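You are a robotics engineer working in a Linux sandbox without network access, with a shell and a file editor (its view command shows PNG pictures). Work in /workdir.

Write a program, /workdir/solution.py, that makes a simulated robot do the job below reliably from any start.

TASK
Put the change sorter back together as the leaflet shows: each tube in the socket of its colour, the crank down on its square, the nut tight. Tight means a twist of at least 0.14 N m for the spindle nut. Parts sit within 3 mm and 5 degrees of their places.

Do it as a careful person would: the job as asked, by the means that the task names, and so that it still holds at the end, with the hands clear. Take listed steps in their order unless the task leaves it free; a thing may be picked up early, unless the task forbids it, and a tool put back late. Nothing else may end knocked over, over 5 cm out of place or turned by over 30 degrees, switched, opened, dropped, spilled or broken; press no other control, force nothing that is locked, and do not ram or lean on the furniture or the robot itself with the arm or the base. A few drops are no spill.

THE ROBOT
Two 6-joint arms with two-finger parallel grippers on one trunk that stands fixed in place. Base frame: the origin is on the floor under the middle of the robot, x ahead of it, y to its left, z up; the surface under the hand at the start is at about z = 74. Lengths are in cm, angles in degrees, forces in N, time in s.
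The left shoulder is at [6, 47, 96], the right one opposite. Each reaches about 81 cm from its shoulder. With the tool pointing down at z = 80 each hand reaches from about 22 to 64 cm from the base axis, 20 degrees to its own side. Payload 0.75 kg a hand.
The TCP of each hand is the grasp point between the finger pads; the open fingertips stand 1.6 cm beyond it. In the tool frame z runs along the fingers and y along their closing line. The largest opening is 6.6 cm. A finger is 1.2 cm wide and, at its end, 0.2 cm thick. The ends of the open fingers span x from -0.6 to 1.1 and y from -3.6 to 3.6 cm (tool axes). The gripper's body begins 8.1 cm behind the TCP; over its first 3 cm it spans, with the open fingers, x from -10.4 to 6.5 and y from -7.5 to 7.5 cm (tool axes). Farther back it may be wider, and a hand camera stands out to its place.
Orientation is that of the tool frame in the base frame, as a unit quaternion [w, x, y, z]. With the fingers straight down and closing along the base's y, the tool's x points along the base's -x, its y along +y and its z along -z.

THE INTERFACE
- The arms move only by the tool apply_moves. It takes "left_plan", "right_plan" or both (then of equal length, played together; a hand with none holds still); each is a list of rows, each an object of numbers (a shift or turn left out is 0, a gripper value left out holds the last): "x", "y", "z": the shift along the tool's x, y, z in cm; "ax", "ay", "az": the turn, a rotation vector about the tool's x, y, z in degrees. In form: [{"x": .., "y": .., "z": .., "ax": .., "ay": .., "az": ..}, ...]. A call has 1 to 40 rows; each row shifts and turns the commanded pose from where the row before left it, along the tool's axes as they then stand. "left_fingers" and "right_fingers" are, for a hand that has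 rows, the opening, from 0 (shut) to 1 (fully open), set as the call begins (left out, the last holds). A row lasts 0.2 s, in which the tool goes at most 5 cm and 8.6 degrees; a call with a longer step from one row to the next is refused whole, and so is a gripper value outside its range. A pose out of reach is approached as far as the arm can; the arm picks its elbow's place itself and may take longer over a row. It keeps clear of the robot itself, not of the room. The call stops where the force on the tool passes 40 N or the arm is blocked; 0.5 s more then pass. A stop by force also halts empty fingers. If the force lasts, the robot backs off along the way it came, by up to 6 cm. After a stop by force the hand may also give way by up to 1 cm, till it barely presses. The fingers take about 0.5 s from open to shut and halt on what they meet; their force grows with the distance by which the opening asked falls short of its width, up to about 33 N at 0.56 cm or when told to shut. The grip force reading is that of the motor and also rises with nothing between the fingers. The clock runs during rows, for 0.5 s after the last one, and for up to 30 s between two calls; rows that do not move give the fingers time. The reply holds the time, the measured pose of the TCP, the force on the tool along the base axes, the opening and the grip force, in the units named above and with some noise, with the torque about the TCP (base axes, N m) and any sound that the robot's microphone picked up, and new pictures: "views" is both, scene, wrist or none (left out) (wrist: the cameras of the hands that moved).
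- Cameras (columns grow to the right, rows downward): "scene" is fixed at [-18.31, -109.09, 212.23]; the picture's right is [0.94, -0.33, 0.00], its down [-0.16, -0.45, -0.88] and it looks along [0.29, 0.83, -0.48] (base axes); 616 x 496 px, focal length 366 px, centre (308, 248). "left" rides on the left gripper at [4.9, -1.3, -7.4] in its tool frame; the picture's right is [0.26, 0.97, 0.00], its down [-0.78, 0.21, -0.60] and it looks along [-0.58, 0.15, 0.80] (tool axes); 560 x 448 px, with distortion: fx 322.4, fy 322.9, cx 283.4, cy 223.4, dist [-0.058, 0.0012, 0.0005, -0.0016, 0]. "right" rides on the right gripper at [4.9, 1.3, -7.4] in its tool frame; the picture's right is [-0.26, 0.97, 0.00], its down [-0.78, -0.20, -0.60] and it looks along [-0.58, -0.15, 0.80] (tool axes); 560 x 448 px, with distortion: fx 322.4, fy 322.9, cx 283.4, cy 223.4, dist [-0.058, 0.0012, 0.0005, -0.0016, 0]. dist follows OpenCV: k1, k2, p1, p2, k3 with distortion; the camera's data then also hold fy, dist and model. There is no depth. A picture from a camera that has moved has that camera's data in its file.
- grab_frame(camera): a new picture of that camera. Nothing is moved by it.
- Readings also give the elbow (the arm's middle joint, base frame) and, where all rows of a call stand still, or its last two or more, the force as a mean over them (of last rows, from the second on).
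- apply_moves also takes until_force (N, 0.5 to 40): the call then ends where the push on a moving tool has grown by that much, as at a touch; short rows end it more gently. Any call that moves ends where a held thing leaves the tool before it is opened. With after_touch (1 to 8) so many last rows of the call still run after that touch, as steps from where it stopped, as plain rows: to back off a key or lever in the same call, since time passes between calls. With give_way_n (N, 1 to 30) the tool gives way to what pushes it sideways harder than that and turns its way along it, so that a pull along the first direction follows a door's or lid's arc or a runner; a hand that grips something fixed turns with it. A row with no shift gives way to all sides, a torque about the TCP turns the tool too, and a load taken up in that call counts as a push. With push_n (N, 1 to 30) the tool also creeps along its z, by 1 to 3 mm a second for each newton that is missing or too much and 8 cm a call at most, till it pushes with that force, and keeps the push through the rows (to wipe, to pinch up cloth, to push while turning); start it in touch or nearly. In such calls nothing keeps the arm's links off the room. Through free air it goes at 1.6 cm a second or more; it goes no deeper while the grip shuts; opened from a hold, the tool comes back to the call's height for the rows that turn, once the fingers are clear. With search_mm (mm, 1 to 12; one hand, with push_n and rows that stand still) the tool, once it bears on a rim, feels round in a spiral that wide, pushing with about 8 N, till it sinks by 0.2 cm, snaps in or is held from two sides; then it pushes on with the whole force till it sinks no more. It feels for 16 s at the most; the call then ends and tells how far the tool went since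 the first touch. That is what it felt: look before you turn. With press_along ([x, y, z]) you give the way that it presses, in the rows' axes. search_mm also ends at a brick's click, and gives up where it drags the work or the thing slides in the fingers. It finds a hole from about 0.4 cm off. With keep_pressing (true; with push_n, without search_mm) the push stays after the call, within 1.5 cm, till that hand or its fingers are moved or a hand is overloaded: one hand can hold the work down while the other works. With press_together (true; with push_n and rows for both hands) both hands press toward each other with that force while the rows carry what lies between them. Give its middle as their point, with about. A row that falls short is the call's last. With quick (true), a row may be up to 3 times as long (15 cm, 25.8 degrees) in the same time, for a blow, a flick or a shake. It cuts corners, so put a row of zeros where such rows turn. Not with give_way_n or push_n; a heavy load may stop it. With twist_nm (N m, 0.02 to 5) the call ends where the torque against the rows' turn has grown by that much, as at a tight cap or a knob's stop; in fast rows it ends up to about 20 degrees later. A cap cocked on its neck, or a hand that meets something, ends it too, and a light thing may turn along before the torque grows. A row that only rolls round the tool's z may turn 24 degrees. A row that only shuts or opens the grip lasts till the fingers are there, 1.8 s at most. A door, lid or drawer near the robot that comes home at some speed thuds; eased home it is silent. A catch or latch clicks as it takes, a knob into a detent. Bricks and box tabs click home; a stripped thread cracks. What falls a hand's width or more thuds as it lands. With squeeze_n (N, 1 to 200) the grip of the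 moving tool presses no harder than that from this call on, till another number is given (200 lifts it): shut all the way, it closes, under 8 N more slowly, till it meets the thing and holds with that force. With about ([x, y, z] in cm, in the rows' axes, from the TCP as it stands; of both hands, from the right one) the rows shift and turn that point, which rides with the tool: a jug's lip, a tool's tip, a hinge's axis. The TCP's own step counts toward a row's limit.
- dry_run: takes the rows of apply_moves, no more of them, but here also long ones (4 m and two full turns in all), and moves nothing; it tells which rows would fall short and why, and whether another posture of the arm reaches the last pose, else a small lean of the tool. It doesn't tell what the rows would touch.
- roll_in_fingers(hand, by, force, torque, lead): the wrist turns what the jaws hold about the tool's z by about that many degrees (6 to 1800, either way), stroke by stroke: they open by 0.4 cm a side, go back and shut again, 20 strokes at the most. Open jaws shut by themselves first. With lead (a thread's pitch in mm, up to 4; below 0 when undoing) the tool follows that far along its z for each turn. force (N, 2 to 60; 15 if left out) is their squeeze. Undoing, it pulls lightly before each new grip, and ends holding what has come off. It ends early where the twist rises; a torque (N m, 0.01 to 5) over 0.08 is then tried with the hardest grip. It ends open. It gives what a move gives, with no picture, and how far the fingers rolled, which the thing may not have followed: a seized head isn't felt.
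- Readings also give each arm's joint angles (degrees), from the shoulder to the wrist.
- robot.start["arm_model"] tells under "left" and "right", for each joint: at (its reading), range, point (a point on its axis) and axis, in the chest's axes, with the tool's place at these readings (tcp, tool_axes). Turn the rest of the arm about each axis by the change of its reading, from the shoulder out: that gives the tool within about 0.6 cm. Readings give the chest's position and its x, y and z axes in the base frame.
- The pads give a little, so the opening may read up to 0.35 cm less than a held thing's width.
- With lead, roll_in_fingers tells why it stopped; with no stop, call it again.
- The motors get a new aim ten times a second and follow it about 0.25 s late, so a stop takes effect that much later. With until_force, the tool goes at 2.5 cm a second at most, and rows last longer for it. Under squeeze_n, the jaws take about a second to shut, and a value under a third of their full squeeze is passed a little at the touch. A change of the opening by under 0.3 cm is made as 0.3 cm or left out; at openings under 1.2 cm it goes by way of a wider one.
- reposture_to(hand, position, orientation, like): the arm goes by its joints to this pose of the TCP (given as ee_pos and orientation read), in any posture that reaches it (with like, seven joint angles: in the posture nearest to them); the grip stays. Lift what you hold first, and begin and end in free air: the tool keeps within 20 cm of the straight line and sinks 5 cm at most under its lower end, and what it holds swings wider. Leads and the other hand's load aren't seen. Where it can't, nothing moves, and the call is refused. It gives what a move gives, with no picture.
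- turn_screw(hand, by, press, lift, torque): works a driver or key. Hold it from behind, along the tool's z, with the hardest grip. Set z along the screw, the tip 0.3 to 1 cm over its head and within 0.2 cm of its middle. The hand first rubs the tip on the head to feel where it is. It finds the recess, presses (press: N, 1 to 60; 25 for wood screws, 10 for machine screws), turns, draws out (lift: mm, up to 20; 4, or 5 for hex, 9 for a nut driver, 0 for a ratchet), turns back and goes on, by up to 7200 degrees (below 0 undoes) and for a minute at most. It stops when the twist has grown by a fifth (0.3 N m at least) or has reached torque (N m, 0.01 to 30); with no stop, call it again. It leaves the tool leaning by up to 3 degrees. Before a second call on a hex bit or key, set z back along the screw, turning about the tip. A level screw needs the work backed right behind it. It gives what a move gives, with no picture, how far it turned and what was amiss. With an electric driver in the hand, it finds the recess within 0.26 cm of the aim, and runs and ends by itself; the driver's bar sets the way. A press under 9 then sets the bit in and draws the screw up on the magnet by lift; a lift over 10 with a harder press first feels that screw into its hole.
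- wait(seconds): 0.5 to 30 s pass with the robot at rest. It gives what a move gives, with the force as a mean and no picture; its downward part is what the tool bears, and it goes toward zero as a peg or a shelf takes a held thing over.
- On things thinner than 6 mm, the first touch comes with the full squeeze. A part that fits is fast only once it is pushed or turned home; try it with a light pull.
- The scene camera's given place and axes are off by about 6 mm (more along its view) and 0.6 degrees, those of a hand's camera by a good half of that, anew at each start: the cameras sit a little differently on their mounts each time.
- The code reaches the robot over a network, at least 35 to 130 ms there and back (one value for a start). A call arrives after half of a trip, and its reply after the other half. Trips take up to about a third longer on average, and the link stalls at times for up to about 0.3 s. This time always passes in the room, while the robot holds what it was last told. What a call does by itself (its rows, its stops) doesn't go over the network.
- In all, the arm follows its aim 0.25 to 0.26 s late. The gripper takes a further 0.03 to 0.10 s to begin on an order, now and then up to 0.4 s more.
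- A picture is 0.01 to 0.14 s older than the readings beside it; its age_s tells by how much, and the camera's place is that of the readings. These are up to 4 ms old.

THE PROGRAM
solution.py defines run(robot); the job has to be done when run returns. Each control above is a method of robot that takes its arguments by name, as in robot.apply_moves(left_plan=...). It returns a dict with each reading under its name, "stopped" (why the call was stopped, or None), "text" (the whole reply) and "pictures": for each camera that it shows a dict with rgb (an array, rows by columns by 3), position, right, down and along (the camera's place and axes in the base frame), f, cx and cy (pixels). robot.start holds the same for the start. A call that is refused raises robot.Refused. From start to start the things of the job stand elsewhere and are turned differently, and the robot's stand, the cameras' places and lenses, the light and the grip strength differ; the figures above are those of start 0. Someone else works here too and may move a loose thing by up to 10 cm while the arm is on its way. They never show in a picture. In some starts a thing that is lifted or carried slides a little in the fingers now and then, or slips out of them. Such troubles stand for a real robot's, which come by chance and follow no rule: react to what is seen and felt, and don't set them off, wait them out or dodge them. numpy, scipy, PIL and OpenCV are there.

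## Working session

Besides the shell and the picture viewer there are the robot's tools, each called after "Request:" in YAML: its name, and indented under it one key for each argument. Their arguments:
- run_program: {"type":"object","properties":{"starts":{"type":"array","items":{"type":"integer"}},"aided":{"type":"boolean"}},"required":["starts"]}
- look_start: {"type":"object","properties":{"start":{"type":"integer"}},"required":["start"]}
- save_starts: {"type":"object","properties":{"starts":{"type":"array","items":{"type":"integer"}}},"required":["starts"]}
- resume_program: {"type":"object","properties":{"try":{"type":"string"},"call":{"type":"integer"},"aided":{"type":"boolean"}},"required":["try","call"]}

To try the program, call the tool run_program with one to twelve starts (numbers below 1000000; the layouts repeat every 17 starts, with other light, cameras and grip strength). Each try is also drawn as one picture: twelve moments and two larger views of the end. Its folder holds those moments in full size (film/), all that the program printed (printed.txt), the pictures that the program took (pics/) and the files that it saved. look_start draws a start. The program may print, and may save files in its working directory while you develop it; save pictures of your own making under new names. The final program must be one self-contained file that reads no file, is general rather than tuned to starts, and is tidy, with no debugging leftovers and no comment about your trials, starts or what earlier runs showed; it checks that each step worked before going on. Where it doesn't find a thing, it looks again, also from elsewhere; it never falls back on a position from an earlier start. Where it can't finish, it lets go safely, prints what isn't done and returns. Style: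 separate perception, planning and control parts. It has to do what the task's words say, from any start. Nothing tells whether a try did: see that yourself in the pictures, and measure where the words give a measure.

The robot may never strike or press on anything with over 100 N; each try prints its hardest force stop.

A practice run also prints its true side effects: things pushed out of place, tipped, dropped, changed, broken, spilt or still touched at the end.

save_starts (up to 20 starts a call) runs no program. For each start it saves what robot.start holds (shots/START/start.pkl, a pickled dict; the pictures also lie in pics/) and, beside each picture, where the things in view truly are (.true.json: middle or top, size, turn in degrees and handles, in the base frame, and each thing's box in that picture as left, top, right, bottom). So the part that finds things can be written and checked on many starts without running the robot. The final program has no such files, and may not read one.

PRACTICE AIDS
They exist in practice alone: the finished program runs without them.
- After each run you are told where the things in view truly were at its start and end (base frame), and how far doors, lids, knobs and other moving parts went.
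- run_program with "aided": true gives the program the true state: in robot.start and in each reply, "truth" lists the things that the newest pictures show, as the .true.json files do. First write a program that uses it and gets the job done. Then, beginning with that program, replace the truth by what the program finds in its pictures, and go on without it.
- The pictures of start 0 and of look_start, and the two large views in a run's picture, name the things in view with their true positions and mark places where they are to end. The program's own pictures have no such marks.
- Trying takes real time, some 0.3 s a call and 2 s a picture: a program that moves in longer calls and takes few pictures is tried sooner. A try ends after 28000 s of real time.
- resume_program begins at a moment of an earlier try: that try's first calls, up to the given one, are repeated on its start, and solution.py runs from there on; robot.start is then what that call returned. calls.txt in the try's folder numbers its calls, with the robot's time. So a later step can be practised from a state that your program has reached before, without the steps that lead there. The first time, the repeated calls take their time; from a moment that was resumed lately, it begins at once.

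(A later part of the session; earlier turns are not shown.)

```bash
cd /workdir; cat dev/lib.py dev/e27.py dev/final.py dev/mk.sh dev/v2.py; ls runs | tail -15
```

```text
"""dev: loads the src modules into one namespace"""
import os;os.environ['OMP_NUM_THREADS']=os.environ['OPENBLAS_NUM_THREADS']='1'
import glob,sys,time,pickle
sys.path.insert(0,'/workdir/dev')
for _f in sorted(glob.glob('/workdir/src/*.py')): exec(compile(open(_f).read(),_f,'exec'))
np.set_printoptions(precision=2,suppress=True,linewidth=200)
TRUE={'change sorter base':'base','front shield':'shield','coin rail':'rail','hopper bowl':'bowl','pocket disc':'disc','hand crank':'crank','spindle nut':'nut','shield stand':'stand'}
def true_poses(things):
    out={}
    for t in things:
        n=TRUE.get(t['name'],t['name']);T=shift(*t['centre'][:2],t['foot_top_z'][0])@turn('z',t['yaw'])
        out[n]=T@{'bowl':shift(y=0.45),'crank':shift(x=-0.88)}.get(n,shift())
    if 'shield' in out and 'stand' not in out: out['stand']=out['shield']@shift(z=-.4)
    return out
def layout(s):
    import json
    return true_poses([t for c in ('scene','left','right') for t in json.load(open(f'/workdir/shots/{s%17}/pics/000_{c}.true.json'))['things']])
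def records(run):
    d=run if os.path.isdir(str(run)) else glob.glob('/workdir/runs/%s*'%run)[0]
    out=[]
    with open(d+'/rec.pkl','rb') as f:
        while True:
            try: x=pickle.load(f)
            except (EOFError,pickle.UnpicklingError): break
            if x[0]!='note' and x[2].get('pictures'):
                for v in x[2]['pictures'].values(): v['rgb']=cv2.imdecode(v['rgb'],1)
            out.append(x)
    return out
def montage(ims,cols,path='/workdir/v/a.png',scale=1,labels=None):
    ims=[cv2.resize(i,None,fx=scale,fy=scale,interpolation=cv2.INTER_AREA if scale<1 else cv2.INTER_CUBIC) for i in ims]
    h=max(i.shape[0] for i in ims);w=max(i.shape[1] for i in ims);out=np.zeros((h*-(-len(ims)//cols),w*cols,3),np.uint8)
    for k,i in enumerate(ims):
        y,x=k//cols*h,k%cols*w;out[y:y+i.shape[0],x:x+i.shape[1]]=i[:,:,::-1]
        cv2.putText(out,str(k if labels is None else labels[k]),(x+2,y+14),0,0.5,(0,255,255),1)
    cv2.imwrite(path,out)
def views(run):
    """(hand, reply) of each wrist picture"""
    return [(h,x[2]) for x in records(run) if x[0]!='note' and x[2].get('pictures') for h in x[2]['pictures'] if h!='scene']
def overlay(pic,items,scale=2):
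    im=np.clip(pic.image*135,0,255).astype(np.uint8);im=cv2.resize(im,None,fx=scale,fy=scale,interpolation=cv2.INTER_CUBIC)
    for k,(sh,T) in enumerate(items):
        t=trace(sh,T,pic,[x for j,x in enumerate(items) if j!=k])
        for p,w in zip(t.pixels,t.weights): cv2.circle(im,tuple(np.round(((p+0.5)*scale-0.5)*16).astype(int)),10,(255,255,0) if w>.5 else (255,0,255),-1,cv2.LINE_AA,4)
    return im
def overlay_world(world,pic,scale=2): return overlay(pic,[(PARTS[n].shape,world.pose(n,pic.hand+' camera')) for n in world.parts()],scale)
def plot(series,w=560,h=300,title=''):
    """series: list of (x,y,colour)"""
    X=np.concatenate([s[0] for s in series]);Y=np.concatenate([s[1] for s in series]);im=np.full((h,w,3),255,np.uint8)
    x0,x1,y0,y1=X.min(),X.max()+1e-9,Y.min(),Y.max()+1e-9
    for x,y,c in series:
        P=np.c_[(np.array(x)-x0)/(x1-x0)*(w-20)+10,h-10-(np.array(y)-y0)/(y1-y0)*(h-30)].astype(np.int32)
        cv2.polylines(im,[P],False,c,1)
        for p in P: cv2.circle(im,tuple(map(int,p)),2,c,-1)
    cv2.putText(im,'%s x %.2f..%.2f y %.2f..%.2f'%(title,x0,x1,y0,y1),(30,14),0,.45,(0,0,0),1);return im
def load_job(run,n=None):
    """job as it was after the look at call n (or the last), and that look's pictures"""
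    R=records(run);G={'Workbench':type('W',(),{'look':0}),'np':np}
    looks=[(i,x[2]) for i,x in enumerate(R) if x[0]=='note' and x[1]=='look' and (n is None or x[2]['n']<=n)];i,L=looks[-1]
    src=open('/workdir/dev/rec.py').read();src=src[src.index('def _restore'):src.index('def checkpoint')];exec(src,globals())
    reply=[x for x in R[:i] if x[0]=='apply_moves'][-1][2]
    class Rb: start=reply
    j=_restore(Rb,L['state']);pics=[j.bench.vision.develop(h,reply['pictures'][h]) for h in HANDS if h in reply['pictures']];j.bench.pictures=pics
    return j,pics
def note(*a): print(*[np.r_[x[:3],np.degrees(x[3:])] if isinstance(x,np.ndarray) and x.shape==(6,) else x for x in a])
def checkpoint(*a): pass
# dev: full job; made-up drops for start numbers 100..299; resumes
import re as _re
_S=int(_re.search(r'start(\d+)',_os.getcwd()).group(1))
_rng=np.random.default_rng(_S);_drops={};_skip=set()
if 100<=_S<300:
    for _n in SEATS:
        if _rng.random()<(0.35 if 'tube' in _n else 0.65):
            _u=_rng.random();_drops[_n]=5 if _u<.3 else 7+int(_rng.integers(4,12)) if _u<.9 else 7+int(_rng.integers(12,25))
_send0=Arm._send
def _send(self,rows,**o):
    held=_G['job'].bench.held(self.hand) if 'job' in _G else []
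    if held and held[0] in _drops and len(rows)>3:
        name=held[0];d=_drops[name]
        if d>=len(rows): _drops[name]-=len(rows)
        else:
            del _drops[name]
            _send0(self,rows[:max(d,1)],**o)
            self.note(self.robot.apply_moves(**{self.hand+'_plan':[{}],self.hand+'_fingers':min((self.opening+1.0)/6.6,1)}))
            self.take_over();self.shut();note('DROP',name,_G['job'].world.pose(name)[:3,3],self.opening)
            raise Trouble('made-up drop')
    _send0(self,rows,**o)
Arm._send=_send
_missing0=Workbench.missing
Workbench.missing=lambda s:[n for n in _missing0(s) if n not in _skip]
_fit0=Assembly.fit
def _fit(self,name):
    try: _fit0(self,name)
    except Defeat as e:
        note('DEFEAT',name,e)
        if not (100<=_S<300) or name in('bowl','disc','crank','nut'): raise
        _skip.add(name);self.bench.vision.searches.pop(name,None);self.bench.vision.last_poses.pop(name,None)
Assembly.fit=_fit
RESUME={108:('050_start108',329,['bowl']),111:('050_start111',288,['bowl']),110:('050_start110',200,['rail'])}
def run(robot):
    try:
        if robot.start['clock']>5:
            r,n,todo=RESUME[_S];_drops.clear();_skip.update(['quarter tube'] if _S==111 else [])
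            j=begin(robot,(r,n));j.bench.vision.searches={}
            for a in j.bench.arms.values(): a.take_over()
            j.recover()
            if j.bench.vision.searches: j.bench.look('right')
            try:
                for n in todo: j.fit(n);checkpoint('done '+n)
            except (Trouble,Defeat) as e: note('TROUBLE',e)
            j.withdraw()
        else:
            j=begin(robot);note('drops',_drops);note('UNDONE',j.run())
    except Exception: note(_tb.format_exc())
"""builds the final solution.py: src without the dev notes"""
import glob,re,ast,sys
s=''.join(open(f).read() for f in sorted(glob.glob('/workdir/src/*.py')))
s=re.sub(r'(?m)^\s*(note|checkpoint)\(.*\)\n','',s) if False else ''.join(l for l in s.splitlines(True) if not re.match(r'\s*(note\(|checkpoint\(|self\.log\b)',l))
s=re.sub(r"except Trouble as trouble:\n(?!\s*print)","except Trouble:\n",s)
s=re.sub(r'\n\n+(# =+\n# )',r'\n\n\n\1',s)
ast.parse(s);open(sys.argv[1] if sys.argv[1:] else '/workdir/solution.py','w').write(s)
#!/bin/sh
cd /workdir; cat src/*.py dev/rec.py $1 > solution.py; python3 -c "import ast;ast.parse(open('solution.py').read())"
from lib import *
# usage: v2.py run n1 n2 ... : pictures of the looks at these calls, with the world overlaid
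run=sys.argv[1];ims=[];lab=[]
for n in sys.argv[2:]:
    raw=n.endswith('r');n=int(n.rstrip('r'))
    j,p=load_job(run,n)
    for pic in p: ims.append(overlay(pic,[],1.4) if raw else overlay_world(j.world,pic,1.4));lab.append('%d %s'%(n,pic.hand))
montage(ims,2,labels=lab)
056_start373
056_start374
056_start375
057_start376
057_start377
057_start378
057_start379
057_start380
057_start381
057_start382
057_start383
057_start384
057_start385
057_start386
057_start387
```

```bash
cd /workdir; grep -n "" runs/057_start376/log.txt | sed -n '/pick bowl/,$p' | cut -c1-220 | head -80; grep -n "" runs/057_start376/looks.txt | tail -60 | cut -c1-260
```

```text
64:154  362 pick bowl right 0.68 lean 0 tip 0 base
65:162  379 grip bowl 0.18 0.34 [0.03 -0.00 -0.11 | 0.0 -0.0 -0.0]
66:164  382 station bowl base right 0.42 0.00
67:170  404 CHECKPOINT hover bowl
68:171  406 aimed bowl [-0.01 -0.03 7.84 | -0.1 0.2 0.1]
69:173  410 landed bowl 0 [0.06 0.04 6.63 | -0.0 -0.1 -0.1] -0.62 True
70:174  411 aimed bowl [-0.06 -0.02 7.26 | 0.0 -0.0 0.0]
71:176  415 landed bowl 0 [0.10 -0.01 6.16 | -0.1 -0.4 0.1] -0.66 True
72:178  418 lower bowl [0.37 -0.13 4.80 | -0.5 0.0 0.0]
73:180  422 lower bowl [0.50 -0.34 4.25 | -1.2 0.3 0.2]
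74:182  425 lower bowl [0.51 -0.41 4.26 | -1.7 0.6 0.2]
75:182  425 trouble in seat the bowl jams
76:183  428 trouble the bowl jams
77:185  430 lose nut
78:202  502 found nut table [30.81  1.71  9.06] z [ 0.06 -0.83  0.55] yaw 14.19 1.03
79:202  502 station bowl base right 0.40 0.00
80:207  516 CHECKPOINT hover bowl
81:208  518 aimed bowl [0.06 -0.02 7.79 | -0.2 0.0 -0.1]
82:210  521 landed bowl 0 [0.12 0.06 6.66 | 0.4 -0.3 0.0] -0.59 True
83:212  524 aimed bowl [-0.00 -0.06 7.20 | 0.0 0.0 0.1]
84:214  528 landed bowl 0 [0.08 0.11 6.23 | 0.4 -0.3 -0.0] -0.59 True
85:216  532 lower bowl [-0.00 -0.06 3.85 | 0.2 -0.2 -0.2]
86:218  535 lower bowl [-0.02 -0.04 1.69 | -0.7 0.1 -0.1]
87:219  537 aimed bowl [0.06 -0.09 1.22 | -0.1 -0.1 2.0]
88:221  541 landed bowl 0 [0.13 0.02 0.07 | 0.6 0.1 0.0] -0.62 True
89:222  543 home bowl [0.18 -0.05 -0.05 | 0.0 -0.2 0.1]
90:225  547 released bowl True [0.07 -0.05 -0.06 | -0.3 0.1 0.4] True
91:225  547 CHECKPOINT done bowl
92:225  547 pick disc right 0.87 lean 10 tip 0 base
93:233  570 grip disc 3.21 3.05 [0.17 -0.00 -0.02 | 0.0 0.4 -0.0]
94:235  573 station disc base right 0.45 0.00
95:240  586 CHECKPOINT hover disc
96:242  590 aimed disc [-0.08 -0.09 7.43 | -0.0 -0.1 0.1]
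97:244  593 landed disc 0 [-0.10 -0.01 6.79 | -0.0 0.1 0.0] -0.03 False
98:248  600 aimed disc [0.00 0.01 7.29 | 0.2 0.0 0.0]
99:250  603 landed disc 1 [0.04 0.06 6.46 | 0.2 -0.6 0.3] -0.36 True
100:252  607 lower disc [-0.01 0.01 4.25 | 0.1 -0.5 -0.0]
101:254  611 lower disc [0.00 0.03 1.97 | 0.0 -0.7 -0.2]
102:255  613 home disc [-0.00 -0.01 0.11 | 0.0 -0.2 -0.2]
103:258  618 released disc True [-0.06 -0.03 0.13 | -0.1 0.1 -0.2] True
104:258  618 CHECKPOINT done disc
105:259  620 square right 0.70 1.16 0.32
106:259  620 pick crank right 3.84 lean 30 tip 0 disc
107:267  636 grip crank 3.15 3.20 [-0.12 0.00 0.27 | -0.0 -0.0 0.0]
108:269  639 station crank disc right 1.38 0.00
109:274  655 CHECKPOINT hover crank
110:276  658 aimed crank [-0.05 -0.00 1.26 | -4.4 -4.4 0.9]
111:278  662 landed crank 0 [0.05 -0.05 0.36 | -0.3 -0.4 -0.4] -0.44 True
112:279  664 home crank [-0.06 -0.09 -0.01 | -0.3 0.2 -0.0]
113:282  669 released crank True [-0.02 -0.07 -0.01 | -0.0 -0.0 0.2] True
114:282  669 CHECKPOINT done crank
115:284  689 trouble there was no grasp for it
116:288  710 trouble there was no grasp for it
117:292  730 trouble there was no grasp for it
118:296  750 trouble there was no grasp for it
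119:300  769 trouble there was no grasp for it
120:304  788 trouble there was no grasp for it
121:308  809 trouble there was no grasp for it
122:312  828 trouble there was no grasp for it
123:316  849 trouble there was no grasp for it
124:320  870 trouble there was no grasp for it
125:324  890 trouble there was no grasp for it
126:328  910 trouble there was no grasp for it
127:332  929 trouble there was no grasp for it
128:336  949 trouble there was no grasp for it
129:340  969 trouble there was no grasp for it
130:344  989 trouble there was no grasp for it
131:346  991 DEFEAT nut the nut could not be fitted
132:350 1004 UNDONE ['nut']
52:156 r:bowl 0.43/0.79/1.00 r:nut 1.00/0.71/1.00
53:158 r:bowl 0.34/0.74/0.98 r:nut 0.91/0.68/1.00
54:164 r:bowl 0.25/0.70/0.93 r:nut 1.00/0.70/1.00
55:168 l:base 0.62/0.50/0.61 l:bowl 0.89/0.68/0.86 l:disc 0.50/0.82/0.99 l:rail 0.79/0.79/0.97 l:quar 0.18/0.69/0.00! l:dime 0.19/0.24/0.00! l:nick 0.20/0.46/0.36! l:penn 0.22/0.37/0.00! l:shie 0.33/0.60/0.96 r:bowl 0.24/0.74/0.99 r:nut 0.85/0.74/1.00
56:170 l:base 0.63/0.48/0.59 l:bowl 0.93/0.68/0.89 l:disc 0.50/0.82/1.00 l:rail 0.78/0.80/0.97 l:quar 0.20/0.68/0.00! l:dime 0.19/0.27/0.00! l:nick 0.20/0.45/0.35! l:penn 0.22/0.37/0.00! l:shie 0.34/0.88/1.00 r:bowl 0.24/0.72/0.95 r:nut 1.00/0.78/1.00
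57:173 l:base 0.62/0.48/0.59 l:bowl 0.96/0.76/0.84 l:disc 0.49/0.82/0.99 l:rail 0.78/0.80/0.97 l:quar 0.20/0.66/0.00! l:dime 0.19/0.24/0.00! l:nick 0.20/0.44/0.36! l:penn 0.22/0.33/0.00! l:shie 0.34/0.91/1.00 r:bowl 0.23/0.68/0.84 r:nut 1.00/0.78/1.00
58:176 l:base 0.62/0.50/0.57 l:bowl 1.00/0.68/0.93 l:disc 0.49/0.82/1.00 l:rail 0.78/0.80/0.97 l:quar 0.20/0.64/0.00! l:dime 0.19/0.23/0.00! l:nick 0.20/0.44/0.33! l:penn 0.22/0.33/0.00! l:shie 0.34/0.91/1.00 r:bowl 0.21/0.62/0.74 r:nut 1.00/0.78/1.00
59:178 l:base 0.62/0.49/0.57 l:bowl 0.96/0.19/0.77! l:disc 0.49/0.82/0.98 l:rail 0.79/0.80/0.96 l:quar 0.20/0.70/0.00! l:dime 0.19/0.27/0.00! l:nick 0.21/0.44/0.39! l:penn 0.22/0.37/0.00! l:shie 0.33/0.92/1.00 r:bowl 0.23/0.23/0.80! r:nut 0.81/0.62/0.60
60:180 l:base 0.61/0.47/0.56 l:bowl 0.97/0.17/0.73! l:disc 0.49/0.82/0.99 l:rail 0.78/0.80/0.96 l:quar 0.20/0.70/0.00! l:dime 0.19/0.25/0.00! l:nick 0.21/0.44/0.40! l:penn 0.22/0.37/0.00! l:shie 0.33/0.92/1.00 r:bowl 0.23/0.17/0.66! r:nut 0.33/0.04/0.00!
61:182 l:base 0.61/0.48/0.56 l:bowl 0.97/0.18/0.70! l:disc 0.49/0.82/0.99 l:rail 0.79/0.80/0.95 l:quar 0.20/0.69/0.00! l:dime 0.19/0.30/0.00! l:nick 0.21/0.45/0.40! l:penn 0.22/0.37/0.00! l:shie 0.33/0.92/1.00 r:bowl 0.24/0.12/0.57! r:nut 0.31/0.07/0.00!
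62:188 r:bowl 0.24/0.65/0.88
63:190 r:bowl 0.25/0.70/0.92 r:disc 0.34/0.83/0.86
64:192 r:bowl 0.25/0.60/0.88
65:195 r:bowl 0.24/0.55/0.94
66:197 r:bowl 0.24/0.55/0.78
67:199 r:bowl 0.25/0.39/0.51! r:disc 0.26/0.86/0.69
68:202 l:base 0.46/0.46/0.71 l:rail 0.46/0.89/1.00 l:stan 1.00/0.64/0.99 l:shie 0.35/0.89/1.00
69:205 l:base 0.70/0.58/0.52 l:bowl 0.94/0.73/0.93 l:disc 0.53/0.77/1.00 l:rail 0.75/0.82/0.96 l:quar 0.20/0.73/0.00! l:dime 0.23/0.29/0.06! l:nick 0.20/0.51/0.56 l:penn 0.22/0.40/0.15! l:shie 0.36/0.91/1.00 l:nut 0.26/0.37/0.16! r:bowl 0.25/0.71/0.92
70:207 l:base 0.71/0.58/0.53 l:bowl 1.00/0.72/0.96 l:disc 0.54/0.79/1.00 l:rail 0.77/0.81/0.96 l:quar 0.20/0.75/0.00! l:dime 0.23/0.32/0.00! l:nick 0.20/0.52/0.51 l:penn 0.22/0.42/0.24! l:shie 0.36/0.91/1.00 l:nut 0.47/0.48/0.00! r:bowl 0.26/0.73/0.88
71:210 l:base 0.69/0.58/0.50 l:bowl 1.00/0.76/0.96 l:disc 0.54/0.79/1.00 l:rail 0.77/0.81/0.97 l:quar 0.20/0.73/0.00! l:dime 0.23/0.28/0.02! l:nick 0.20/0.48/0.51 l:penn 0.22/0.43/0.17! l:shie 0.37/0.90/1.00 l:nut 0.25/0.26/0.75! r:bowl 0.23/0.71/0.91
72:214 l:base 0.69/0.57/0.49 l:bowl 1.00/0.76/0.96 l:disc 0.54/0.77/1.00 l:rail 0.77/0.81/0.97 l:quar 0.20/0.70/0.00! l:dime 0.23/0.37/0.06! l:nick 0.20/0.48/0.52 l:penn 0.22/0.41/0.15! l:shie 0.35/0.92/1.00 l:nut 0.26/0.38/0.11! r:bowl 0.22/0.68/0.88
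73:216 l:base 0.68/0.56/0.48 l:bowl 1.00/0.77/0.98 l:disc 0.53/0.77/1.00 l:rail 0.78/0.81/0.95 l:quar 0.20/0.71/0.00! l:dime 0.23/0.34/0.07! l:nick 0.20/0.49/0.56 l:penn 0.22/0.42/0.12! l:shie 0.36/0.91/1.00 l:nut 0.26/0.36/0.16! r:bowl 0.23/0.71/0.88
74:218 l:base 0.63/0.54/0.47 l:bowl 0.93/0.73/0.96 l:disc 0.53/0.75/1.00 l:rail 0.78/0.80/0.97 l:quar 0.20/0.72/0.00! l:dime 0.22/0.35/0.06! l:nick 0.20/0.47/0.53 l:penn 0.22/0.41/0.11! l:shie 0.36/0.91/1.00 l:nut 0.26/0.22/0.54! r:bowl 0.22/0.71/0.87
75:221 l:base 0.59/0.56/0.48 l:bowl 0.93/0.75/0.94 l:disc 0.53/0.78/1.00 l:rail 0.72/0.80/0.96 l:quar 0.20/0.74/0.00! l:dime 0.22/0.33/0.05! l:nick 0.20/0.47/0.51 l:penn 0.22/0.42/0.09! l:shie 0.37/0.90/1.00 l:nut 0.32/0.66/0.83 r:bowl 0.22/0.73/0.89
76:225 l:base 0.60/0.54/0.47 l:bowl 0.99/0.72/0.92 l:disc 0.52/0.77/1.00 l:rail 0.72/0.80/0.97 l:quar 0.20/0.71/0.00! l:dime 0.22/0.33/0.02! l:nick 0.20/0.49/0.51 l:penn 0.22/0.41/0.19! l:shie 0.36/0.90/1.00 l:nut 0.36/0.59/0.67 r:bowl 0.41/0.81/0.97 r:disc 0.
77:227 r:disc 1.00/0.65/0.71 r:cran 0.27/0.65/0.60
78:229 r:disc 0.96/0.57/0.64 r:cran 0.12/0.70/0.60
79:235 r:disc 0.78/0.58/0.79
80:238 l:base 0.38/0.50/0.53 l:bowl 0.98/0.70/0.98 l:disc 0.61/0.66/0.98 l:rail 0.64/0.77/0.98 l:quar 0.18/0.35/0.00! l:nick 0.19/0.46/0.15! l:shie 0.18/0.94/1.00 l:cran 0.18/0.53/0.60 r:base 0.13/0.45/0.88 r:disc 0.77/0.56/0.95 r:rail 0.19/0.66/0.99 r:stan 0.
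81:240 l:base 0.39/0.49/0.52 l:bowl 0.98/0.70/0.98 l:disc 0.85/0.79/0.96 l:rail 0.64/0.78/0.98 l:quar 0.18/0.32/0.00! l:nick 0.19/0.47/0.15! l:shie 0.19/0.94/1.00 l:cran 0.18/0.54/0.60 r:base 0.14/0.45/0.91 r:disc 0.78/0.55/0.95 r:rail 0.21/0.67/0.97 r:stan 0.
82:244 l:base 0.38/0.48/0.52 l:bowl 0.98/0.71/0.96 l:disc 0.93/0.77/0.98 l:rail 0.64/0.77/0.96 l:quar 0.18/0.32/0.00! l:nick 0.19/0.42/0.11! l:shie 0.18/0.94/1.00 l:cran 0.19/0.48/0.60 r:base 0.14/0.47/0.87 r:disc 0.77/0.55/0.94 r:rail 0.23/0.68/1.00 r:quar 0.
83:246 l:base 0.39/0.49/0.52 l:bowl 0.98/0.71/0.97 l:disc 0.88/0.79/0.99 l:rail 0.63/0.77/0.97 l:quar 0.18/0.32/0.00! l:nick 0.19/0.46/0.10! l:shie 0.19/0.94/1.00 l:cran 0.19/0.48/0.60 r:base 0.14/0.47/0.93 r:disc 0.77/0.57/0.94 r:rail 0.22/0.69/0.94 r:stan 0.
84:250 l:base 0.38/0.47/0.53 l:bowl 0.98/0.71/0.95 l:disc 0.93/0.74/0.99 l:rail 0.64/0.77/0.98 l:quar 0.18/0.31/0.00! l:nick 0.19/0.45/0.12! l:shie 0.19/0.94/1.00 l:cran 0.19/0.49/0.60 r:base 0.14/0.48/0.89 r:disc 0.78/0.57/0.95 r:rail 0.23/0.70/0.99 r:quar 0.
85:252 l:base 0.37/0.46/0.53 l:bowl 0.80/0.70/0.97 l:disc 0.91/0.69/1.00 l:rail 0.63/0.78/0.98 l:quar 0.18/0.31/0.00! l:nick 0.19/0.44/0.10! l:shie 0.19/0.93/1.00 l:cran 0.20/0.48/0.60 r:base 0.14/0.51/0.89 r:bowl 0.21/0.71/0.66 r:disc 0.78/0.58/0.91 r:rail 0.
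86:254 l:base 0.36/0.46/0.54 l:bowl 0.93/0.71/0.96 l:disc 0.48/0.65/0.93 l:rail 0.63/0.78/0.97 l:quar 0.18/0.32/0.00! l:nick 0.19/0.43/0.10! l:shie 0.19/0.94/1.00 l:cran 0.20/0.51/0.60 r:base 0.14/0.55/0.90 r:bowl 0.41/0.67/0.91 r:disc 0.78/0.51/0.74 r:rail 0.
87:258 l:base 0.38/0.47/0.53 l:bowl 0.94/0.70/0.98 l:disc 0.34/0.55/0.96 l:rail 0.63/0.78/0.98 l:quar 0.18/0.30/0.00! l:nick 0.19/0.42/0.11! l:shie 0.20/0.93/1.00 l:cran 0.21/0.46/0.60 r:base 0.18/0.47/0.89 r:bowl 0.60/0.80/0.96 r:disc 0.75/0.54/0.73 r:rail 0.
88:259 r:base 0.18/0.47/0.89 r:bowl 0.59/0.80/0.94 r:disc 0.76/0.54/0.72 r:rail 0.40/0.67/0.99 r:quar 0.12/0.89/0.95 r:stan 0.87/0.57/0.90
89:261 r:cran 0.93/0.69/0.98
90:263 r:cran 0.92/0.70/0.98
91:269 r:cran 0.84/0.69/0.85
92:272 l:base 0.36/0.39/0.58! l:bowl 0.94/0.71/0.97 l:disc 0.33/0.56/0.78 l:rail 0.68/0.75/0.99 l:dime 0.21/0.22/0.00! l:penn 0.19/0.35/0.00! l:shie 0.28/0.90/1.00 l:nut 0.34/0.67/0.82 l:cran 0.80/0.88/0.60 r:bowl 0.28/0.78/0.97 r:disc 0.31/0.44/0.70 r:rail 0.
93:274 l:base 0.35/0.37/0.57! l:bowl 0.94/0.72/0.96 l:disc 0.33/0.59/0.94 l:rail 0.70/0.75/0.99 l:dime 0.21/0.21/0.00! l:penn 0.20/0.41/0.01! l:shie 0.28/0.90/1.00 l:nut 0.31/0.68/0.82 l:cran 0.93/0.66/0.76 r:bowl 0.33/0.66/0.87 r:disc 0.30/0.48/0.52 r:rail 0.
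94:278 l:base 0.36/0.37/0.58! l:bowl 0.94/0.72/0.94 l:rail 0.69/0.75/0.98 l:dime 0.21/0.17/0.00! l:penn 0.20/0.40/0.00! l:shie 0.28/0.90/1.00 l:nut 0.30/0.66/0.82 l:cran 0.88/0.74/0.70 r:bowl 0.39/0.68/0.98 r:disc 0.29/0.46/0.40! r:rail 0.22/0.73/0.96 r:quar 0
95:282 l:base 0.36/0.39/0.57! l:bowl 0.93/0.71/0.97 l:disc 0.17/0.59/0.92 l:rail 0.69/0.75/1.00 l:dime 0.21/0.21/0.02! l:penn 0.20/0.36/0.00! l:shie 0.28/0.90/1.00 l:nut 0.30/0.72/0.82 l:cran 0.95/0.69/0.85 r:base 0.12/0.39/0.26! r:bowl 0.50/0.81/0.98 r:disc 0
96:284 l:base 0.38/0.58/0.88 l:bowl 0.79/0.73/0.97 l:disc 0.13/0.34/0.56! l:rail 0.89/0.75/1.00 l:nut 0.35/0.36/0.99!
97:288 l:base 0.45/0.55/0.78 l:bowl 0.71/0.77/0.95 l:disc 0.28/0.57/0.84 l:rail 0.86/0.73/1.00 l:nut 0.33/0.41/1.00! l:cran 0.82/0.75/1.00
98:292 l:base 0.47/0.52/0.74 l:bowl 0.56/0.73/0.97 l:rail 0.90/0.73/1.00 l:nut 0.33/0.45/0.92
99:296 l:base 0.48/0.49/0.74 l:bowl 0.58/0.76/0.96 l:rail 0.90/0.72/1.00 l:shie 0.18/0.65/0.00! l:nut 0.33/0.45/1.00
100:300 l:base 0.50/0.50/0.76 l:bowl 0.71/0.75/0.97 l:rail 0.91/0.74/1.00 l:shie 0.14/0.72/0.00! l:nut 0.33/0.43/1.00
101:304 l:base 0.48/0.54/0.80 l:bowl 0.74/0.76/0.96 l:disc 0.13/0.61/0.93 l:rail 0.90/0.71/1.00 l:nut 0.33/0.41/1.00! l:cran 0.41/0.73/1.00
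102:308 l:base 0.41/0.55/0.84 l:bowl 0.76/0.79/0.97 l:rail 0.90/0.73/1.00 l:nut 0.33/0.42/1.00!
103:312 l:base 0.41/0.54/0.82 l:bowl 0.83/0.74/0.97 l:disc 0.14/0.34/0.36! l:rail 0.90/0.74/1.00 l:nut 0.33/0.42/0.97
104:316 l:base 0.45/0.53/0.81 l:bowl 0.61/0.74/0.96 l:rail 0.90/0.72/1.00 l:nut 0.33/0.43/1.00
105:320 l:base 0.39/0.60/0.78 l:bowl 0.52/0.70/0.90 l:rail 0.90/0.74/1.00 l:nut 0.33/0.40/1.00!
106:324 l:base 0.41/0.57/0.84 l:bowl 0.78/0.77/0.97 l:disc 0.13/0.54/0.56 l:rail 0.90/0.73/1.00 l:nut 0.33/0.40/1.00! l:cran 0.22/0.77/0.60
107:328 l:base 0.46/0.56/0.77 l:bowl 0.62/0.72/0.88 l:rail 0.91/0.74/1.00 l:nut 0.33/0.45/0.88 l:cran 0.12/0.91/0.60
108:332 l:base 0.46/0.56/0.73 l:bowl 0.60/0.73/0.86 l:rail 0.85/0.77/1.00 l:nut 0.31/0.54/0.89 l:cran 0.28/0.77/0.60
109:336 l:base 0.46/0.55/0.77 l:bowl 0.59/0.76/0.88 l:rail 0.90/0.74/1.00 l:nut 0.33/0.48/0.99 l:cran 0.15/0.89/0.60
110:340 l:base 0.44/0.55/0.80 l:bowl 0.74/0.79/0.97 l:rail 0.91/0.72/1.00 l:nut 0.31/0.45/1.00
111:344 l:base 0.46/0.51/0.69 l:bowl 0.64/0.74/0.94 l:rail 0.91/0.75/1.00 l:shie 0.23/0.55/0.00! l:nut 0.31/0.52/0.97 l:cran 0.23/0.86/0.60
```

```bash
cd /workdir; cat src/b_parts.py; cat dev/rec.py
```

```text
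# =============================================================================
# Models of the parts
# =============================================================================
# Each part's frame has its origin on the underside and z up. On the base, x runs
# along the row of sockets and -y is the front.

ANY, GLASS, TEAL, GREEN, RED, BLUE, ORANGE, YELLOW, CREAM, BLACK, BRASS, WOOD, STEEL = range(13)

FEET, PLATE_TOP, POST_TOP, TOWER_TOP, LUG_TOP = 0.22, 1.97, 9.74, 11.75, 12.44
SOCKET_Y, SOCKET_TOP, SLOT_Y = -5.31, 3.0, -7.905
SPINDLE, SPINDLE_TOP = (0, 1.73), 19.0
PIN_X, PIN_TOP, FOOT_CIRCLE = 8.41, 11.0, 11.0
TUBE_HEIGHT, TUBE_RINGS = 7.48, (2.4, 4.4, 6.4)
STAND_FLOOR, STRIP_LEVEL = 0.4, 7.0
BOWL_FLOOR, HUB_TOP, SQUARE_TOP = 0.43, 4.57, 5.37
KNOB_X, CRANK_PLAY = 5.64, 9.0
# Colour, place of the socket along the row, and radius of each tube.
TUBES = {'quarter tube': (ORANGE, 5.60, 1.455), 'dime tube': (GREEN, -5.60, 1.135),
         'nickel tube': (BLUE, 1.71, 1.30), 'penny tube': (RED, -2.00, 1.19)}
ROUND = 15          # the step of the turns that are tried for a round part
FALLEN = 55         # the lean beyond which a part does not settle on its foot

# pose: the tool in the part's frame; width: of the part between the pads;
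# opening: of the fingers on the way in; cost: how much it is to be avoided;
# hinge: a frame on the part's opposite edge, with x along it and z towards the hand.
Grasp = namedtuple('Grasp', 'pose width opening cost hinge', defaults=[np.eye(4)])
# Pairs of points, facing along the normals, at the first of which a channel of the picture reads higher.
Marks = namedtuple('Marks', 'channel higher lower normals')
TINT, SATURATION, BRIGHTNESS = range(3)
# For a part that has fallen over. grasps: more of them; sides: the turns about x at which it can lie;
# tilts: those from which it settles on its foot.
Righting = namedtuple('Righting', 'grasps sides tilts', defaults=[(), (), (0, 20, -20, 35, -35, 50, -50)])
# symmetry: the turn about z that leaves the part the same; key: a colour to seek it by, and
# where on the part, give or take, its middle lies; patch: how much of it shows, in square cm;
# swivel: how far it may turn about z as the fingers shut on it; marks: what tells its ends apart.
Part = namedtuple('Part', 'shape symmetry key patch grasps swivel marks righting',
                  defaults=[(), 0, (), Righting()])


def pinches(point, heading, width, opening, depth, cost=0.0, steepest=50):
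    """Grasps that close across the heading and lean along it, with the point on the pads."""
    grasps = []
    for way, lean in product((0, 180), range(-steepest, steepest + 1, 5)):
        if abs(lean) > 20 or lean % 10 == 0:
            pose = (shift(*point) @ turn('z', heading + way) @ turn('y', -lean) @ DOWN
                    @ shift(-0.2 * depth, 0, -depth))
            grasps.append(Grasp(pose, width, opening, cost + (lean / 30) ** 2 + 0.3 * (lean < 0)))
    return grasps


def fan(frame, leans, width, opening, depth, cost=2.0):
    """Grasps that close along the y of a frame, at its origin, and lean from its z."""
    pad = DOWN @ shift(-0.2 * depth, 0, -depth)
    return [Grasp(frame @ turn('y', lean) @ turn('z', way) @ pad, width, opening, cost)
            for lean, way in product(leans, (0, 180))]


def base_part():
    pieces = [Box((-9.5, 9.5), (-9.0, 9.0), (FEET, PLATE_TOP), TEAL, 0.49),
              Box((-3.38, 3.38), (-2.6, 8.42), (1.37, TOWER_TOP), TEAL, 0.4),
              Ring(SPINDLE, 0, 0.39, (TOWER_TOP - 0.3, 18.87), STEEL, 0.25)]
    for colour, x, radius in TUBES.values():
        pieces.append(Ring((x, SOCKET_Y), radius + 0.07, radius + 0.36, (PLATE_TOP, SOCKET_TOP), colour, 0))
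    for side in (-1, 1):
        post = (1.67, POST_TOP)
        pieces += [Box((side * 0.91, side * 1.5), (7.24, 8.32), (TOWER_TOP - 0.3, LUG_TOP), TEAL, 0.08),
                   Box((side * 7.73, side * 8.27), (-7.66, -4.21), post, TEAL),
                   Box((side * 7.73, side * 8.27), (-8.79, -8.15), post, TEAL),
                   Box((side * 8.27, side * 9.11), (-8.79, -4.21), post, TEAL),
                   Ring((side * PIN_X, SOCKET_Y + 0.02), 0, 0.305, (POST_TOP - 0.2, 10.87), STEEL, 0.2)]
    return Part(Shape(0.45, *pieces), 360, (TEAL, (0, 0.5, 4.5), 3.5), 380)


def tube_part(colour, radius):
    shape = Shape(0.25, Ring((0, 0), 0, radius, (0, TUBE_HEIGHT), colour, 0.04),
                  Hole((0, 0), radius - 0.2, TUBE_HEIGHT))
    grasps = pinches((0, 0, TUBE_HEIGHT - 0.7), 0, 2 * radius, 2 * radius + 2.2, 0.8, steepest=70)
    grasps += pinches((0, 0, TUBE_HEIGHT - 0.4), 0, 2 * radius, 2 * radius + 2.2, 1.15, 4, 65)
    radial, up = turn('z', np.arange(0, 360, 20))[:, :3, 0], np.array([0, 0, 1])
    marks = [Marks(SATURATION, radius * radial + (TUBE_HEIGHT - level) * up, radius * radial + level * up, radial)
             for level in TUBE_RINGS]
    marks.append(Marks(BRIGHTNESS, (radius - 0.1) * radial + TUBE_HEIGHT * up, 0.3 * radial + TUBE_HEIGHT * up, up))
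    spares = [grasp for level in (1.0, 3.0, 5.0, 6.5) for grasp in
              fan(shift(z=level) @ turn('z', 90), range(30, 181, 15), 2 * radius, 2 * radius + 1.8, 0.8)]
    spares += [grasp for level in (2.5, 5.0) for grasp in
               fan(shift(z=level) @ turn('z', 90), range(45, 136, 15), 2 * radius, 2 * radius + 1.0, 1.4, 7)]
    return Part(shape, ROUND, (colour, (0, 0, TUBE_HEIGHT / 2), 0.8), 14, grasps, 0, marks,
                Righting(spares, (90, -90), (0,)))


def stand_part():
    blocks = [Box((x * 4.71, x * 6.27), (y * 0.275, y * 1.03), (0.25, 2.15), WOOD)
              for x, y in product((-1, 1), repeat=2)]
    plate = Box((-7.5, 7.5), (-2.97, 2.97), (0, 0.35), WOOD)
    return Part(Shape(0.3, plate, *blocks), 180, (WOOD, (0, 0, 0.5), 1.5), 70)


def shield_part():
    shape = Shape(0.25, Box((-8.2, 8.2), (-0.19, 0.19), (6.42, 7.61), BLACK),
                  Box((-8.2, 8.2), (-0.19, 0.19), (0, 6.42), GLASS, 0))
    grasps = [grasp for x in (0, -2, 2, -4, 4, -5.5, 5.5)
              for grasp in pinches((x, 0, STRIP_LEVEL), 0, 0.4, 3.2, 0.5, (x / 4) ** 2, 70)]
    rim = np.array([(x, 0, 0) for x in range(-7, 8)] + [(x, 0, z) for x in (-8.2, 8.2) for z in range(1, 6)])
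    outward = np.where(rim[:, 2:] > 0, np.sign(rim) * [0.7, 0, 0], [0, 0, -0.7])
    marks = [Marks(TINT, rim - outward, rim + outward, np.array([0, side, 0])) for side in (-1, 1)]
    spares = [grasp for x in (0, -2.5, 2.5, -5, 5, -7, 7)
              for grasp in pinches((x, 0, STRIP_LEVEL), 0, 0.4, 2.4, 0.9, 2 + (x / 4) ** 2, 50)]
    for (angle, half), x in product(((180, 3.8), (90, 8.2), (-90, 8.2)), (-3, 0, 3)):
        hinge = shift(z=3.8) @ turn('y', angle) @ shift(z=-half)
        spares += [grasp._replace(pose=hinge @ grasp.pose, hinge=hinge)
                   for grasp in pinches((x, 0, 2 * half - 0.9), 0, 0.4, 2.4, 0.9, 6, 45)]
    return Part(shape, 180, (BLACK, (0, 0, STRIP_LEVEL), 1.5), 14, grasps, 0, marks, Righting(spares))


def rail_part():
    holes = [Hole((x, 0.83), radius - 0.205, 0.47) for _, x, radius in TUBES.values()]
    holes += [Hole((side * PIN_X, 0.83), 0.37, 0.47) for side in (-1, 1)]
    shape = Shape(0.3, Box((-9.1, 9.1), (-2.57, 2.57), (0, 0.47), STEEL),
                  Box((-9.1, 9.1), (-2.57, -2.21), (0.45, 1.6), YELLOW),
                  Box((-9.1, 9.1), (2.29, 2.57), (0.37, 1.29), STEEL), *holes)
    grasps = [grasp for x in (0, -2.5, 2.5, -5, 5)
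              for grasp in pinches((x, -2.39, 1.2), 0, 0.36, 2.2, 1.1, (x / 4) ** 2)]
    spares = []
    for side, height in ((-1, 1.6), (1, 1.29)):
        wall = shift(0, 2.4 * side, height / 2) @ turn('x', -90 * side)
        spares += fan(wall, range(-45, 46, 15), height, height + 2, 0.6)
    return Part(shape, 360, (YELLOW, (0, -2.39, 1.2), 1.5), 14, grasps, righting=Righting(spares, (90, -90)))


def bowl_part():
    spout = [Box((-1.53, 1.53), (-7.44, -7.16), (0.06, 1.34), RED),
             Box((-1.48, 1.48), (-7.39, -5.0), (0, 0.3), RED, 0)]
    spout += [Box((side * 1.26, side * 1.53), (-7.44, -5.0), (0.06, 1.34), RED) for side in (-1, 1)]
    shape = Shape(0.3, Ring((0, 0), 4.915, 5.25, (0.06, 3.8), CREAM, 0.04),
                  Ring((0, 0), 0.476, 5.21, (0, BOWL_FLOOR), CREAM, 0),
                  Box((-0.79, 0.79), (5.0, 6.6), (0, 0.45), CREAM), *spout)
    grasps = [grasp for angle in range(0, 360, 15)
              for grasp in pinches(turn('z', angle)[:3, :3] @ [5.08, 0, 2.8], angle + 90, 0.34, 2.6, 0.6)]
    lip = np.array([(x, -7.3, 1.34) for x in (-1.4, -0.5, 0.5, 1.4)])
    marks = [Marks(SATURATION, lip, lip * [0, 0.5, 0.3], np.array([0, 0, 1])),
             Marks(SATURATION, lip * [0.8, 0.9, 0], lip * [0.8, 0.6, 0], np.array([0, 0, -1]))]
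    spares = fan(shift(0, -6.7, 0.7) @ turn('z', -90), range(90, 181, 10), 3.06, 5.0, 0.6)
    return Part(shape, 360, (CREAM, (0, 0, 2.2), 1.2), 95, grasps, 3, marks, Righting(spares, (180,)))


def disc_part():
    shape = Shape(0.22, Ring((0, 0), 0, 4.6, (0, 0.41), BLACK),
                  Ring((0, 0), 0, 1.52, (0.2, HUB_TOP), BLACK),
                  Box((-0.9, 0.9), (-0.9, 0.9), (HUB_TOP - 0.2, SQUARE_TOP), STEEL),
                  Hole((0, 0), 0.47, SQUARE_TOP))
    grasps = [grasp for heading in range(0, 90, ROUND)
              for grasp in pinches((0, 0, 3.6), heading, 3.05, 5.2, 0.6, steepest=60)]
    spares = [grasp for heading in range(0, 90, ROUND) for grasp in
              fan(turn('z', heading) @ shift(0, 4.0, 0.2) @ turn('x', -90), range(-40, 41, 20), 0.41, 2.6, 0.5)]
    return Part(shape, 90, (BLACK, (0, 0, 0.8), 1.2), 60, grasps, 3, righting=Righting(spares))


def crank_part():
    frame = [box for side in (-1, 1)
             for box in (Box((side * 0.99, side * 1.6), (-1.6, 1.6), (0, 0.78), STEEL),
                         Box((-0.99, 0.99), (side * 0.99, side * 1.6), (0, 0.78), STEEL))]
    shape = Shape(0.2, Box((1.6, 6.42), (-0.59, 0.59), (0, 0.75), STEEL),
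                  Ring((KNOB_X, 0), 0, 0.69, (0.75, 3.12), RED, 0.08),
                  Ring((-3.1, 0), 0, 1.57, (0, 0.79), STEEL), *frame)
    spares = fan(shift(KNOB_X, 0, 2.1) @ turn('z', 90), range(-130, 131, 10), 1.38, 3.2, 1.0)
    for side in (-1, 1):
        spares += fan(shift(0, 1.1 * side, 0.39) @ turn('x', -90 * side), range(-50, 51, 10), 0.78, 2.8, 0.9)
    return Part(shape, 360, (RED, (KNOB_X, 0, 2.0), 0.4), 3, pinches((0, 0, 0.5), 0, 3.2, 5.0, 1.25),
                righting=Righting(spares, (111, -111)))


def nut_part():
    shape = Shape(0.14, Ring((0, 0), 0.45, 1.4, (0.1, 1.3), BRASS))
    grasps = pinches((0, 0, 1.0), 0, 2.8, 4.6, 1.1, steepest=70)
    spares = fan(shift(z=0.7) @ turn('z', 90), range(50, 181, 10), 2.8, 4.6, 1.1)
    return Part(shape, ROUND, (BRASS, (0, 0, 0.9), 0.4), 7, grasps, righting=Righting(spares, (90, -90, 180)))


# Those that a picture shows most surely come first.
PARTS = {'base': base_part(), 'bowl': bowl_part(), 'disc': disc_part(), 'rail': rail_part(),
         **{name: tube_part(colour, radius) for name, (colour, _, radius) in TUBES.items()},
         'stand': stand_part(), 'shield': shield_part(), 'nut': nut_part(), 'crank': crank_part()}
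HUB_SQUARE = Shape(0.1, Box((-0.9, 0.9), (-0.9, 0.9), (HUB_TOP, SQUARE_TOP), STEEL))
POST_GRASPS = {(x, SOCKET_Y, 0): pinches((x, -6.3, POST_TOP - 1.1), 90, 1.38, 3.4, 0.6)
               + [grasp for heading in (30, 60, 120, 150)
                  for grasp in pinches((x, SOCKET_Y, POST_TOP + 0.8), heading, 0.61, 2.6, 1.2, 5)]
               for x in (-PIN_X, PIN_X)}
KNOB_GRASPS = [grasp for heading in range(0, 180, ROUND)
               for grasp in pinches((KNOB_X, 0, 2.4), heading, 1.38, 3.4, 1.1, steepest=60)]

# Where a part may catch on its way down. height: above its place; corners: where on its underside;
# tilt: how far its near side is dipped to find the way in; swing: how far it is turned aside at first;
# lead: how far beyond its place it is set down; draw: how far short of it the hand then aims.
Ledge = namedtuple('Ledge', 'height corners tilt swing lead draw', defaults=[[(0, 0)], 0, 0, 0.17, 0.2])
# host: what takes the part; pose: its place in the host's frame; turns: the turn about z between
# equal places; slide: the last stretch, which it may go by itself; thread: how far down it is screwed from there;
# stance: how the part is tilted in that place; awkwardness: what each of the equal places costs later on.
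Seat = namedtuple('Seat', 'host pose turns ledges slide thread stance awkwardness', defaults=[(), 0, 0, np.eye(4), 0])
DISC_LEVEL = TOWER_TOP + BOWL_FLOOR
THREAD_TOP, THREAD_LENGTH, THREAD_PITCH = 18.57, 0.76, 0.125
SQUARE, SHIELD_ENDS = list(product((-1, 1), repeat=2)), [(-8.2, 0), (8.2, 0)]
STAND_SEAT = Seat('stand', shift(z=STAND_FLOOR), 180, [Ledge(1.75, SHIELD_ENDS, 5)])
# In the leaflet's order.
SEATS = {
    **{name: Seat('base', shift(x, SOCKET_Y, PLATE_TOP), ROUND, [Ledge(SOCKET_TOP - PLATE_TOP, SQUARE, 6)])
       for name, (_, x, _) in TUBES.items()},
    'shield': Seat('base', shift(0, SLOT_Y, PLATE_TOP), 180, [Ledge(POST_TOP - PLATE_TOP, SHIELD_ENDS, 5)], 1.7),
    'rail': Seat('base', shift(0, SOCKET_Y - 0.81, POST_TOP), 360,
                 [Ledge(PIN_TOP - POST_TOP, [(-PIN_X, 0.83), (PIN_X, 0.83)])]),
    'bowl': Seat('base', shift(*SPINDLE, TOWER_TOP), 360,
                 [Ledge(SPINDLE_TOP - TOWER_TOP), Ledge(THREAD_TOP - TOWER_TOP),
                  Ledge(LUG_TOP - TOWER_TOP, [(0, 6)], swing=2)]),
    'disc': Seat('base', shift(*SPINDLE, DISC_LEVEL), ROUND, [Ledge(SPINDLE_TOP - DISC_LEVEL)]),
    'crank': Seat('disc', shift(z=HUB_TOP), 90, [Ledge(SQUARE_TOP - HUB_TOP, SQUARE, -6, 0.9, 0.11, 0.5)]),
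    'nut': Seat('base', shift(*SPINDLE, THREAD_TOP), 5, [Ledge(SPINDLE_TOP - THREAD_TOP)], thread=THREAD_LENGTH),
}

# ---- dev only: recorder, checkpoints
import pickle as _pk, time as _tm, os as _os, glob as _gl, traceback as _tb, copy as _cp
np.set_printoptions(precision=2,suppress=True,linewidth=200)
class Rec:
    def __init__(s,robot):
        s._r=robot;s.Refused=robot.Refused;s.start=robot.start;s.n=0;s.f=open('rec.pkl','wb');s.t0=_tm.time();s._put('start',{},robot.start)
    def _put(s,name,kw,r):
        r=dict(r);s.clock=r.get('clock',0);s.last=r
        if r.get('pictures'): r['pictures']={k:{**v,'rgb':cv2.imencode('.png',v['rgb'],[cv2.IMWRITE_PNG_COMPRESSION,1])[1]} for k,v in r['pictures'].items()}
        _pk.dump((name,kw,r,_tm.time()-s.t0),s.f);s.f.flush()
    def note(s,tag,x): _pk.dump(('note',tag,x,_tm.time()-s.t0),s.f);s.f.flush()
    def __getattr__(s,name):
        def call(**kw):
            s.n+=1;r=getattr(s._r,name)(**kw);s._put(name,kw,r);return r
        return call
_G={}
def _fmt(x):
    if isinstance(x,np.ndarray) and x.shape==(6,): return '[%.2f %.2f %.2f | %.1f %.1f %.1f]'%(*x[:3],*np.degrees(x[3:]))
    return '%.2f'%x if isinstance(x,float) else str(x)
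def note(*a):
    r=_G['robot'];open('log.txt','a').write('%3d %4.0f '%(r.n,r.clock)+' '.join(map(_fmt,a))+'\n')
def _plain(o,skip=()):
    return {k:v for k,v in o.__dict__.items() if k not in skip}
def _state():
    j=_G['job'];b=j.bench;w=b.world
    return dict(world=_plain(w,['linkages']),errors={h:w.linkages[h].errors for h in HANDS},vision=_plain(b.vision,['world','lenses','log','searches','first_looks']),
      lenses={h:_plain(b.vision.lenses[h]) for h in HANDS},arms={h:_plain(b.arms[h],['robot','on_reply','nominal','reply']) for h in HANDS},
      bench=_plain(b,['robot','world','vision','arms','pictures']),job=_plain(j,['bench','world']))
def _restore(robot,S):
    class R0: pass
    r0=R0();r0.start=dict(robot.start);r0.start['pictures']={h:dict(f=1,cx=1,cy=1,rgb=np.zeros((2,2,3))) for h in HANDS}
    b=Workbench(r0);j=Assembly(b);b.robot=robot;w=b.world;w.__dict__.update(S['world']);b.vision.__dict__.update(S['vision']);b.__dict__.update(S['bench']);j.__dict__.update(S['job'])
    for h in HANDS: w.linkages[h].errors=S['errors'][h];b.vision.lenses[h].__dict__.update(S['lenses'][h]);b.arms[h].__dict__.update(S['arms'][h]);b.arms[h].robot=robot
    b.vision.rough=S['vision'].get('rough',False)
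    if isinstance(b.vision.fitted,set): b.vision.fitted={n:w.pose(n,'base') for n in b.vision.fitted}
    return j
def checkpoint(tag):
    r=_G['robot'];_pk.dump(_state(),open('cp_%d.pkl'%r.n,'wb'));note('CHECKPOINT',tag)
_look0=Workbench.look
def _look(self,*hands):
    self.vision.log=[];r=_look0(self,*hands);rb=_G['robot'];w=self.world
    rb.note('look',dict(n=rb.n,state=_state(),log=[(h,n,tuple(s)) for h,n,s in self.vision.log]))
    open('looks.txt','a').write('%3d '%rb.n+' '.join('%s:%s %.2f/%.2f/%.2f%s'%(h[0],n[:4],s.shown,s.edges,s.colours,'' if is_good(s) else '!') for h,n,s in self.vision.log)+'\n')
    return r
Workbench.look=_look
def begin(robot,resume=None):
    robot=_G['robot']=Rec(robot)
    if resume:
        robot.n=resume[1];j=_restore(robot,_pk.load(open(_gl.glob('/workdir/runs/%s*'%resume[0])[0]+'/cp_%d.pkl'%resume[1],'rb')))
    else: j=Assembly(Workbench(robot))
    _G['job']=j;return j
```

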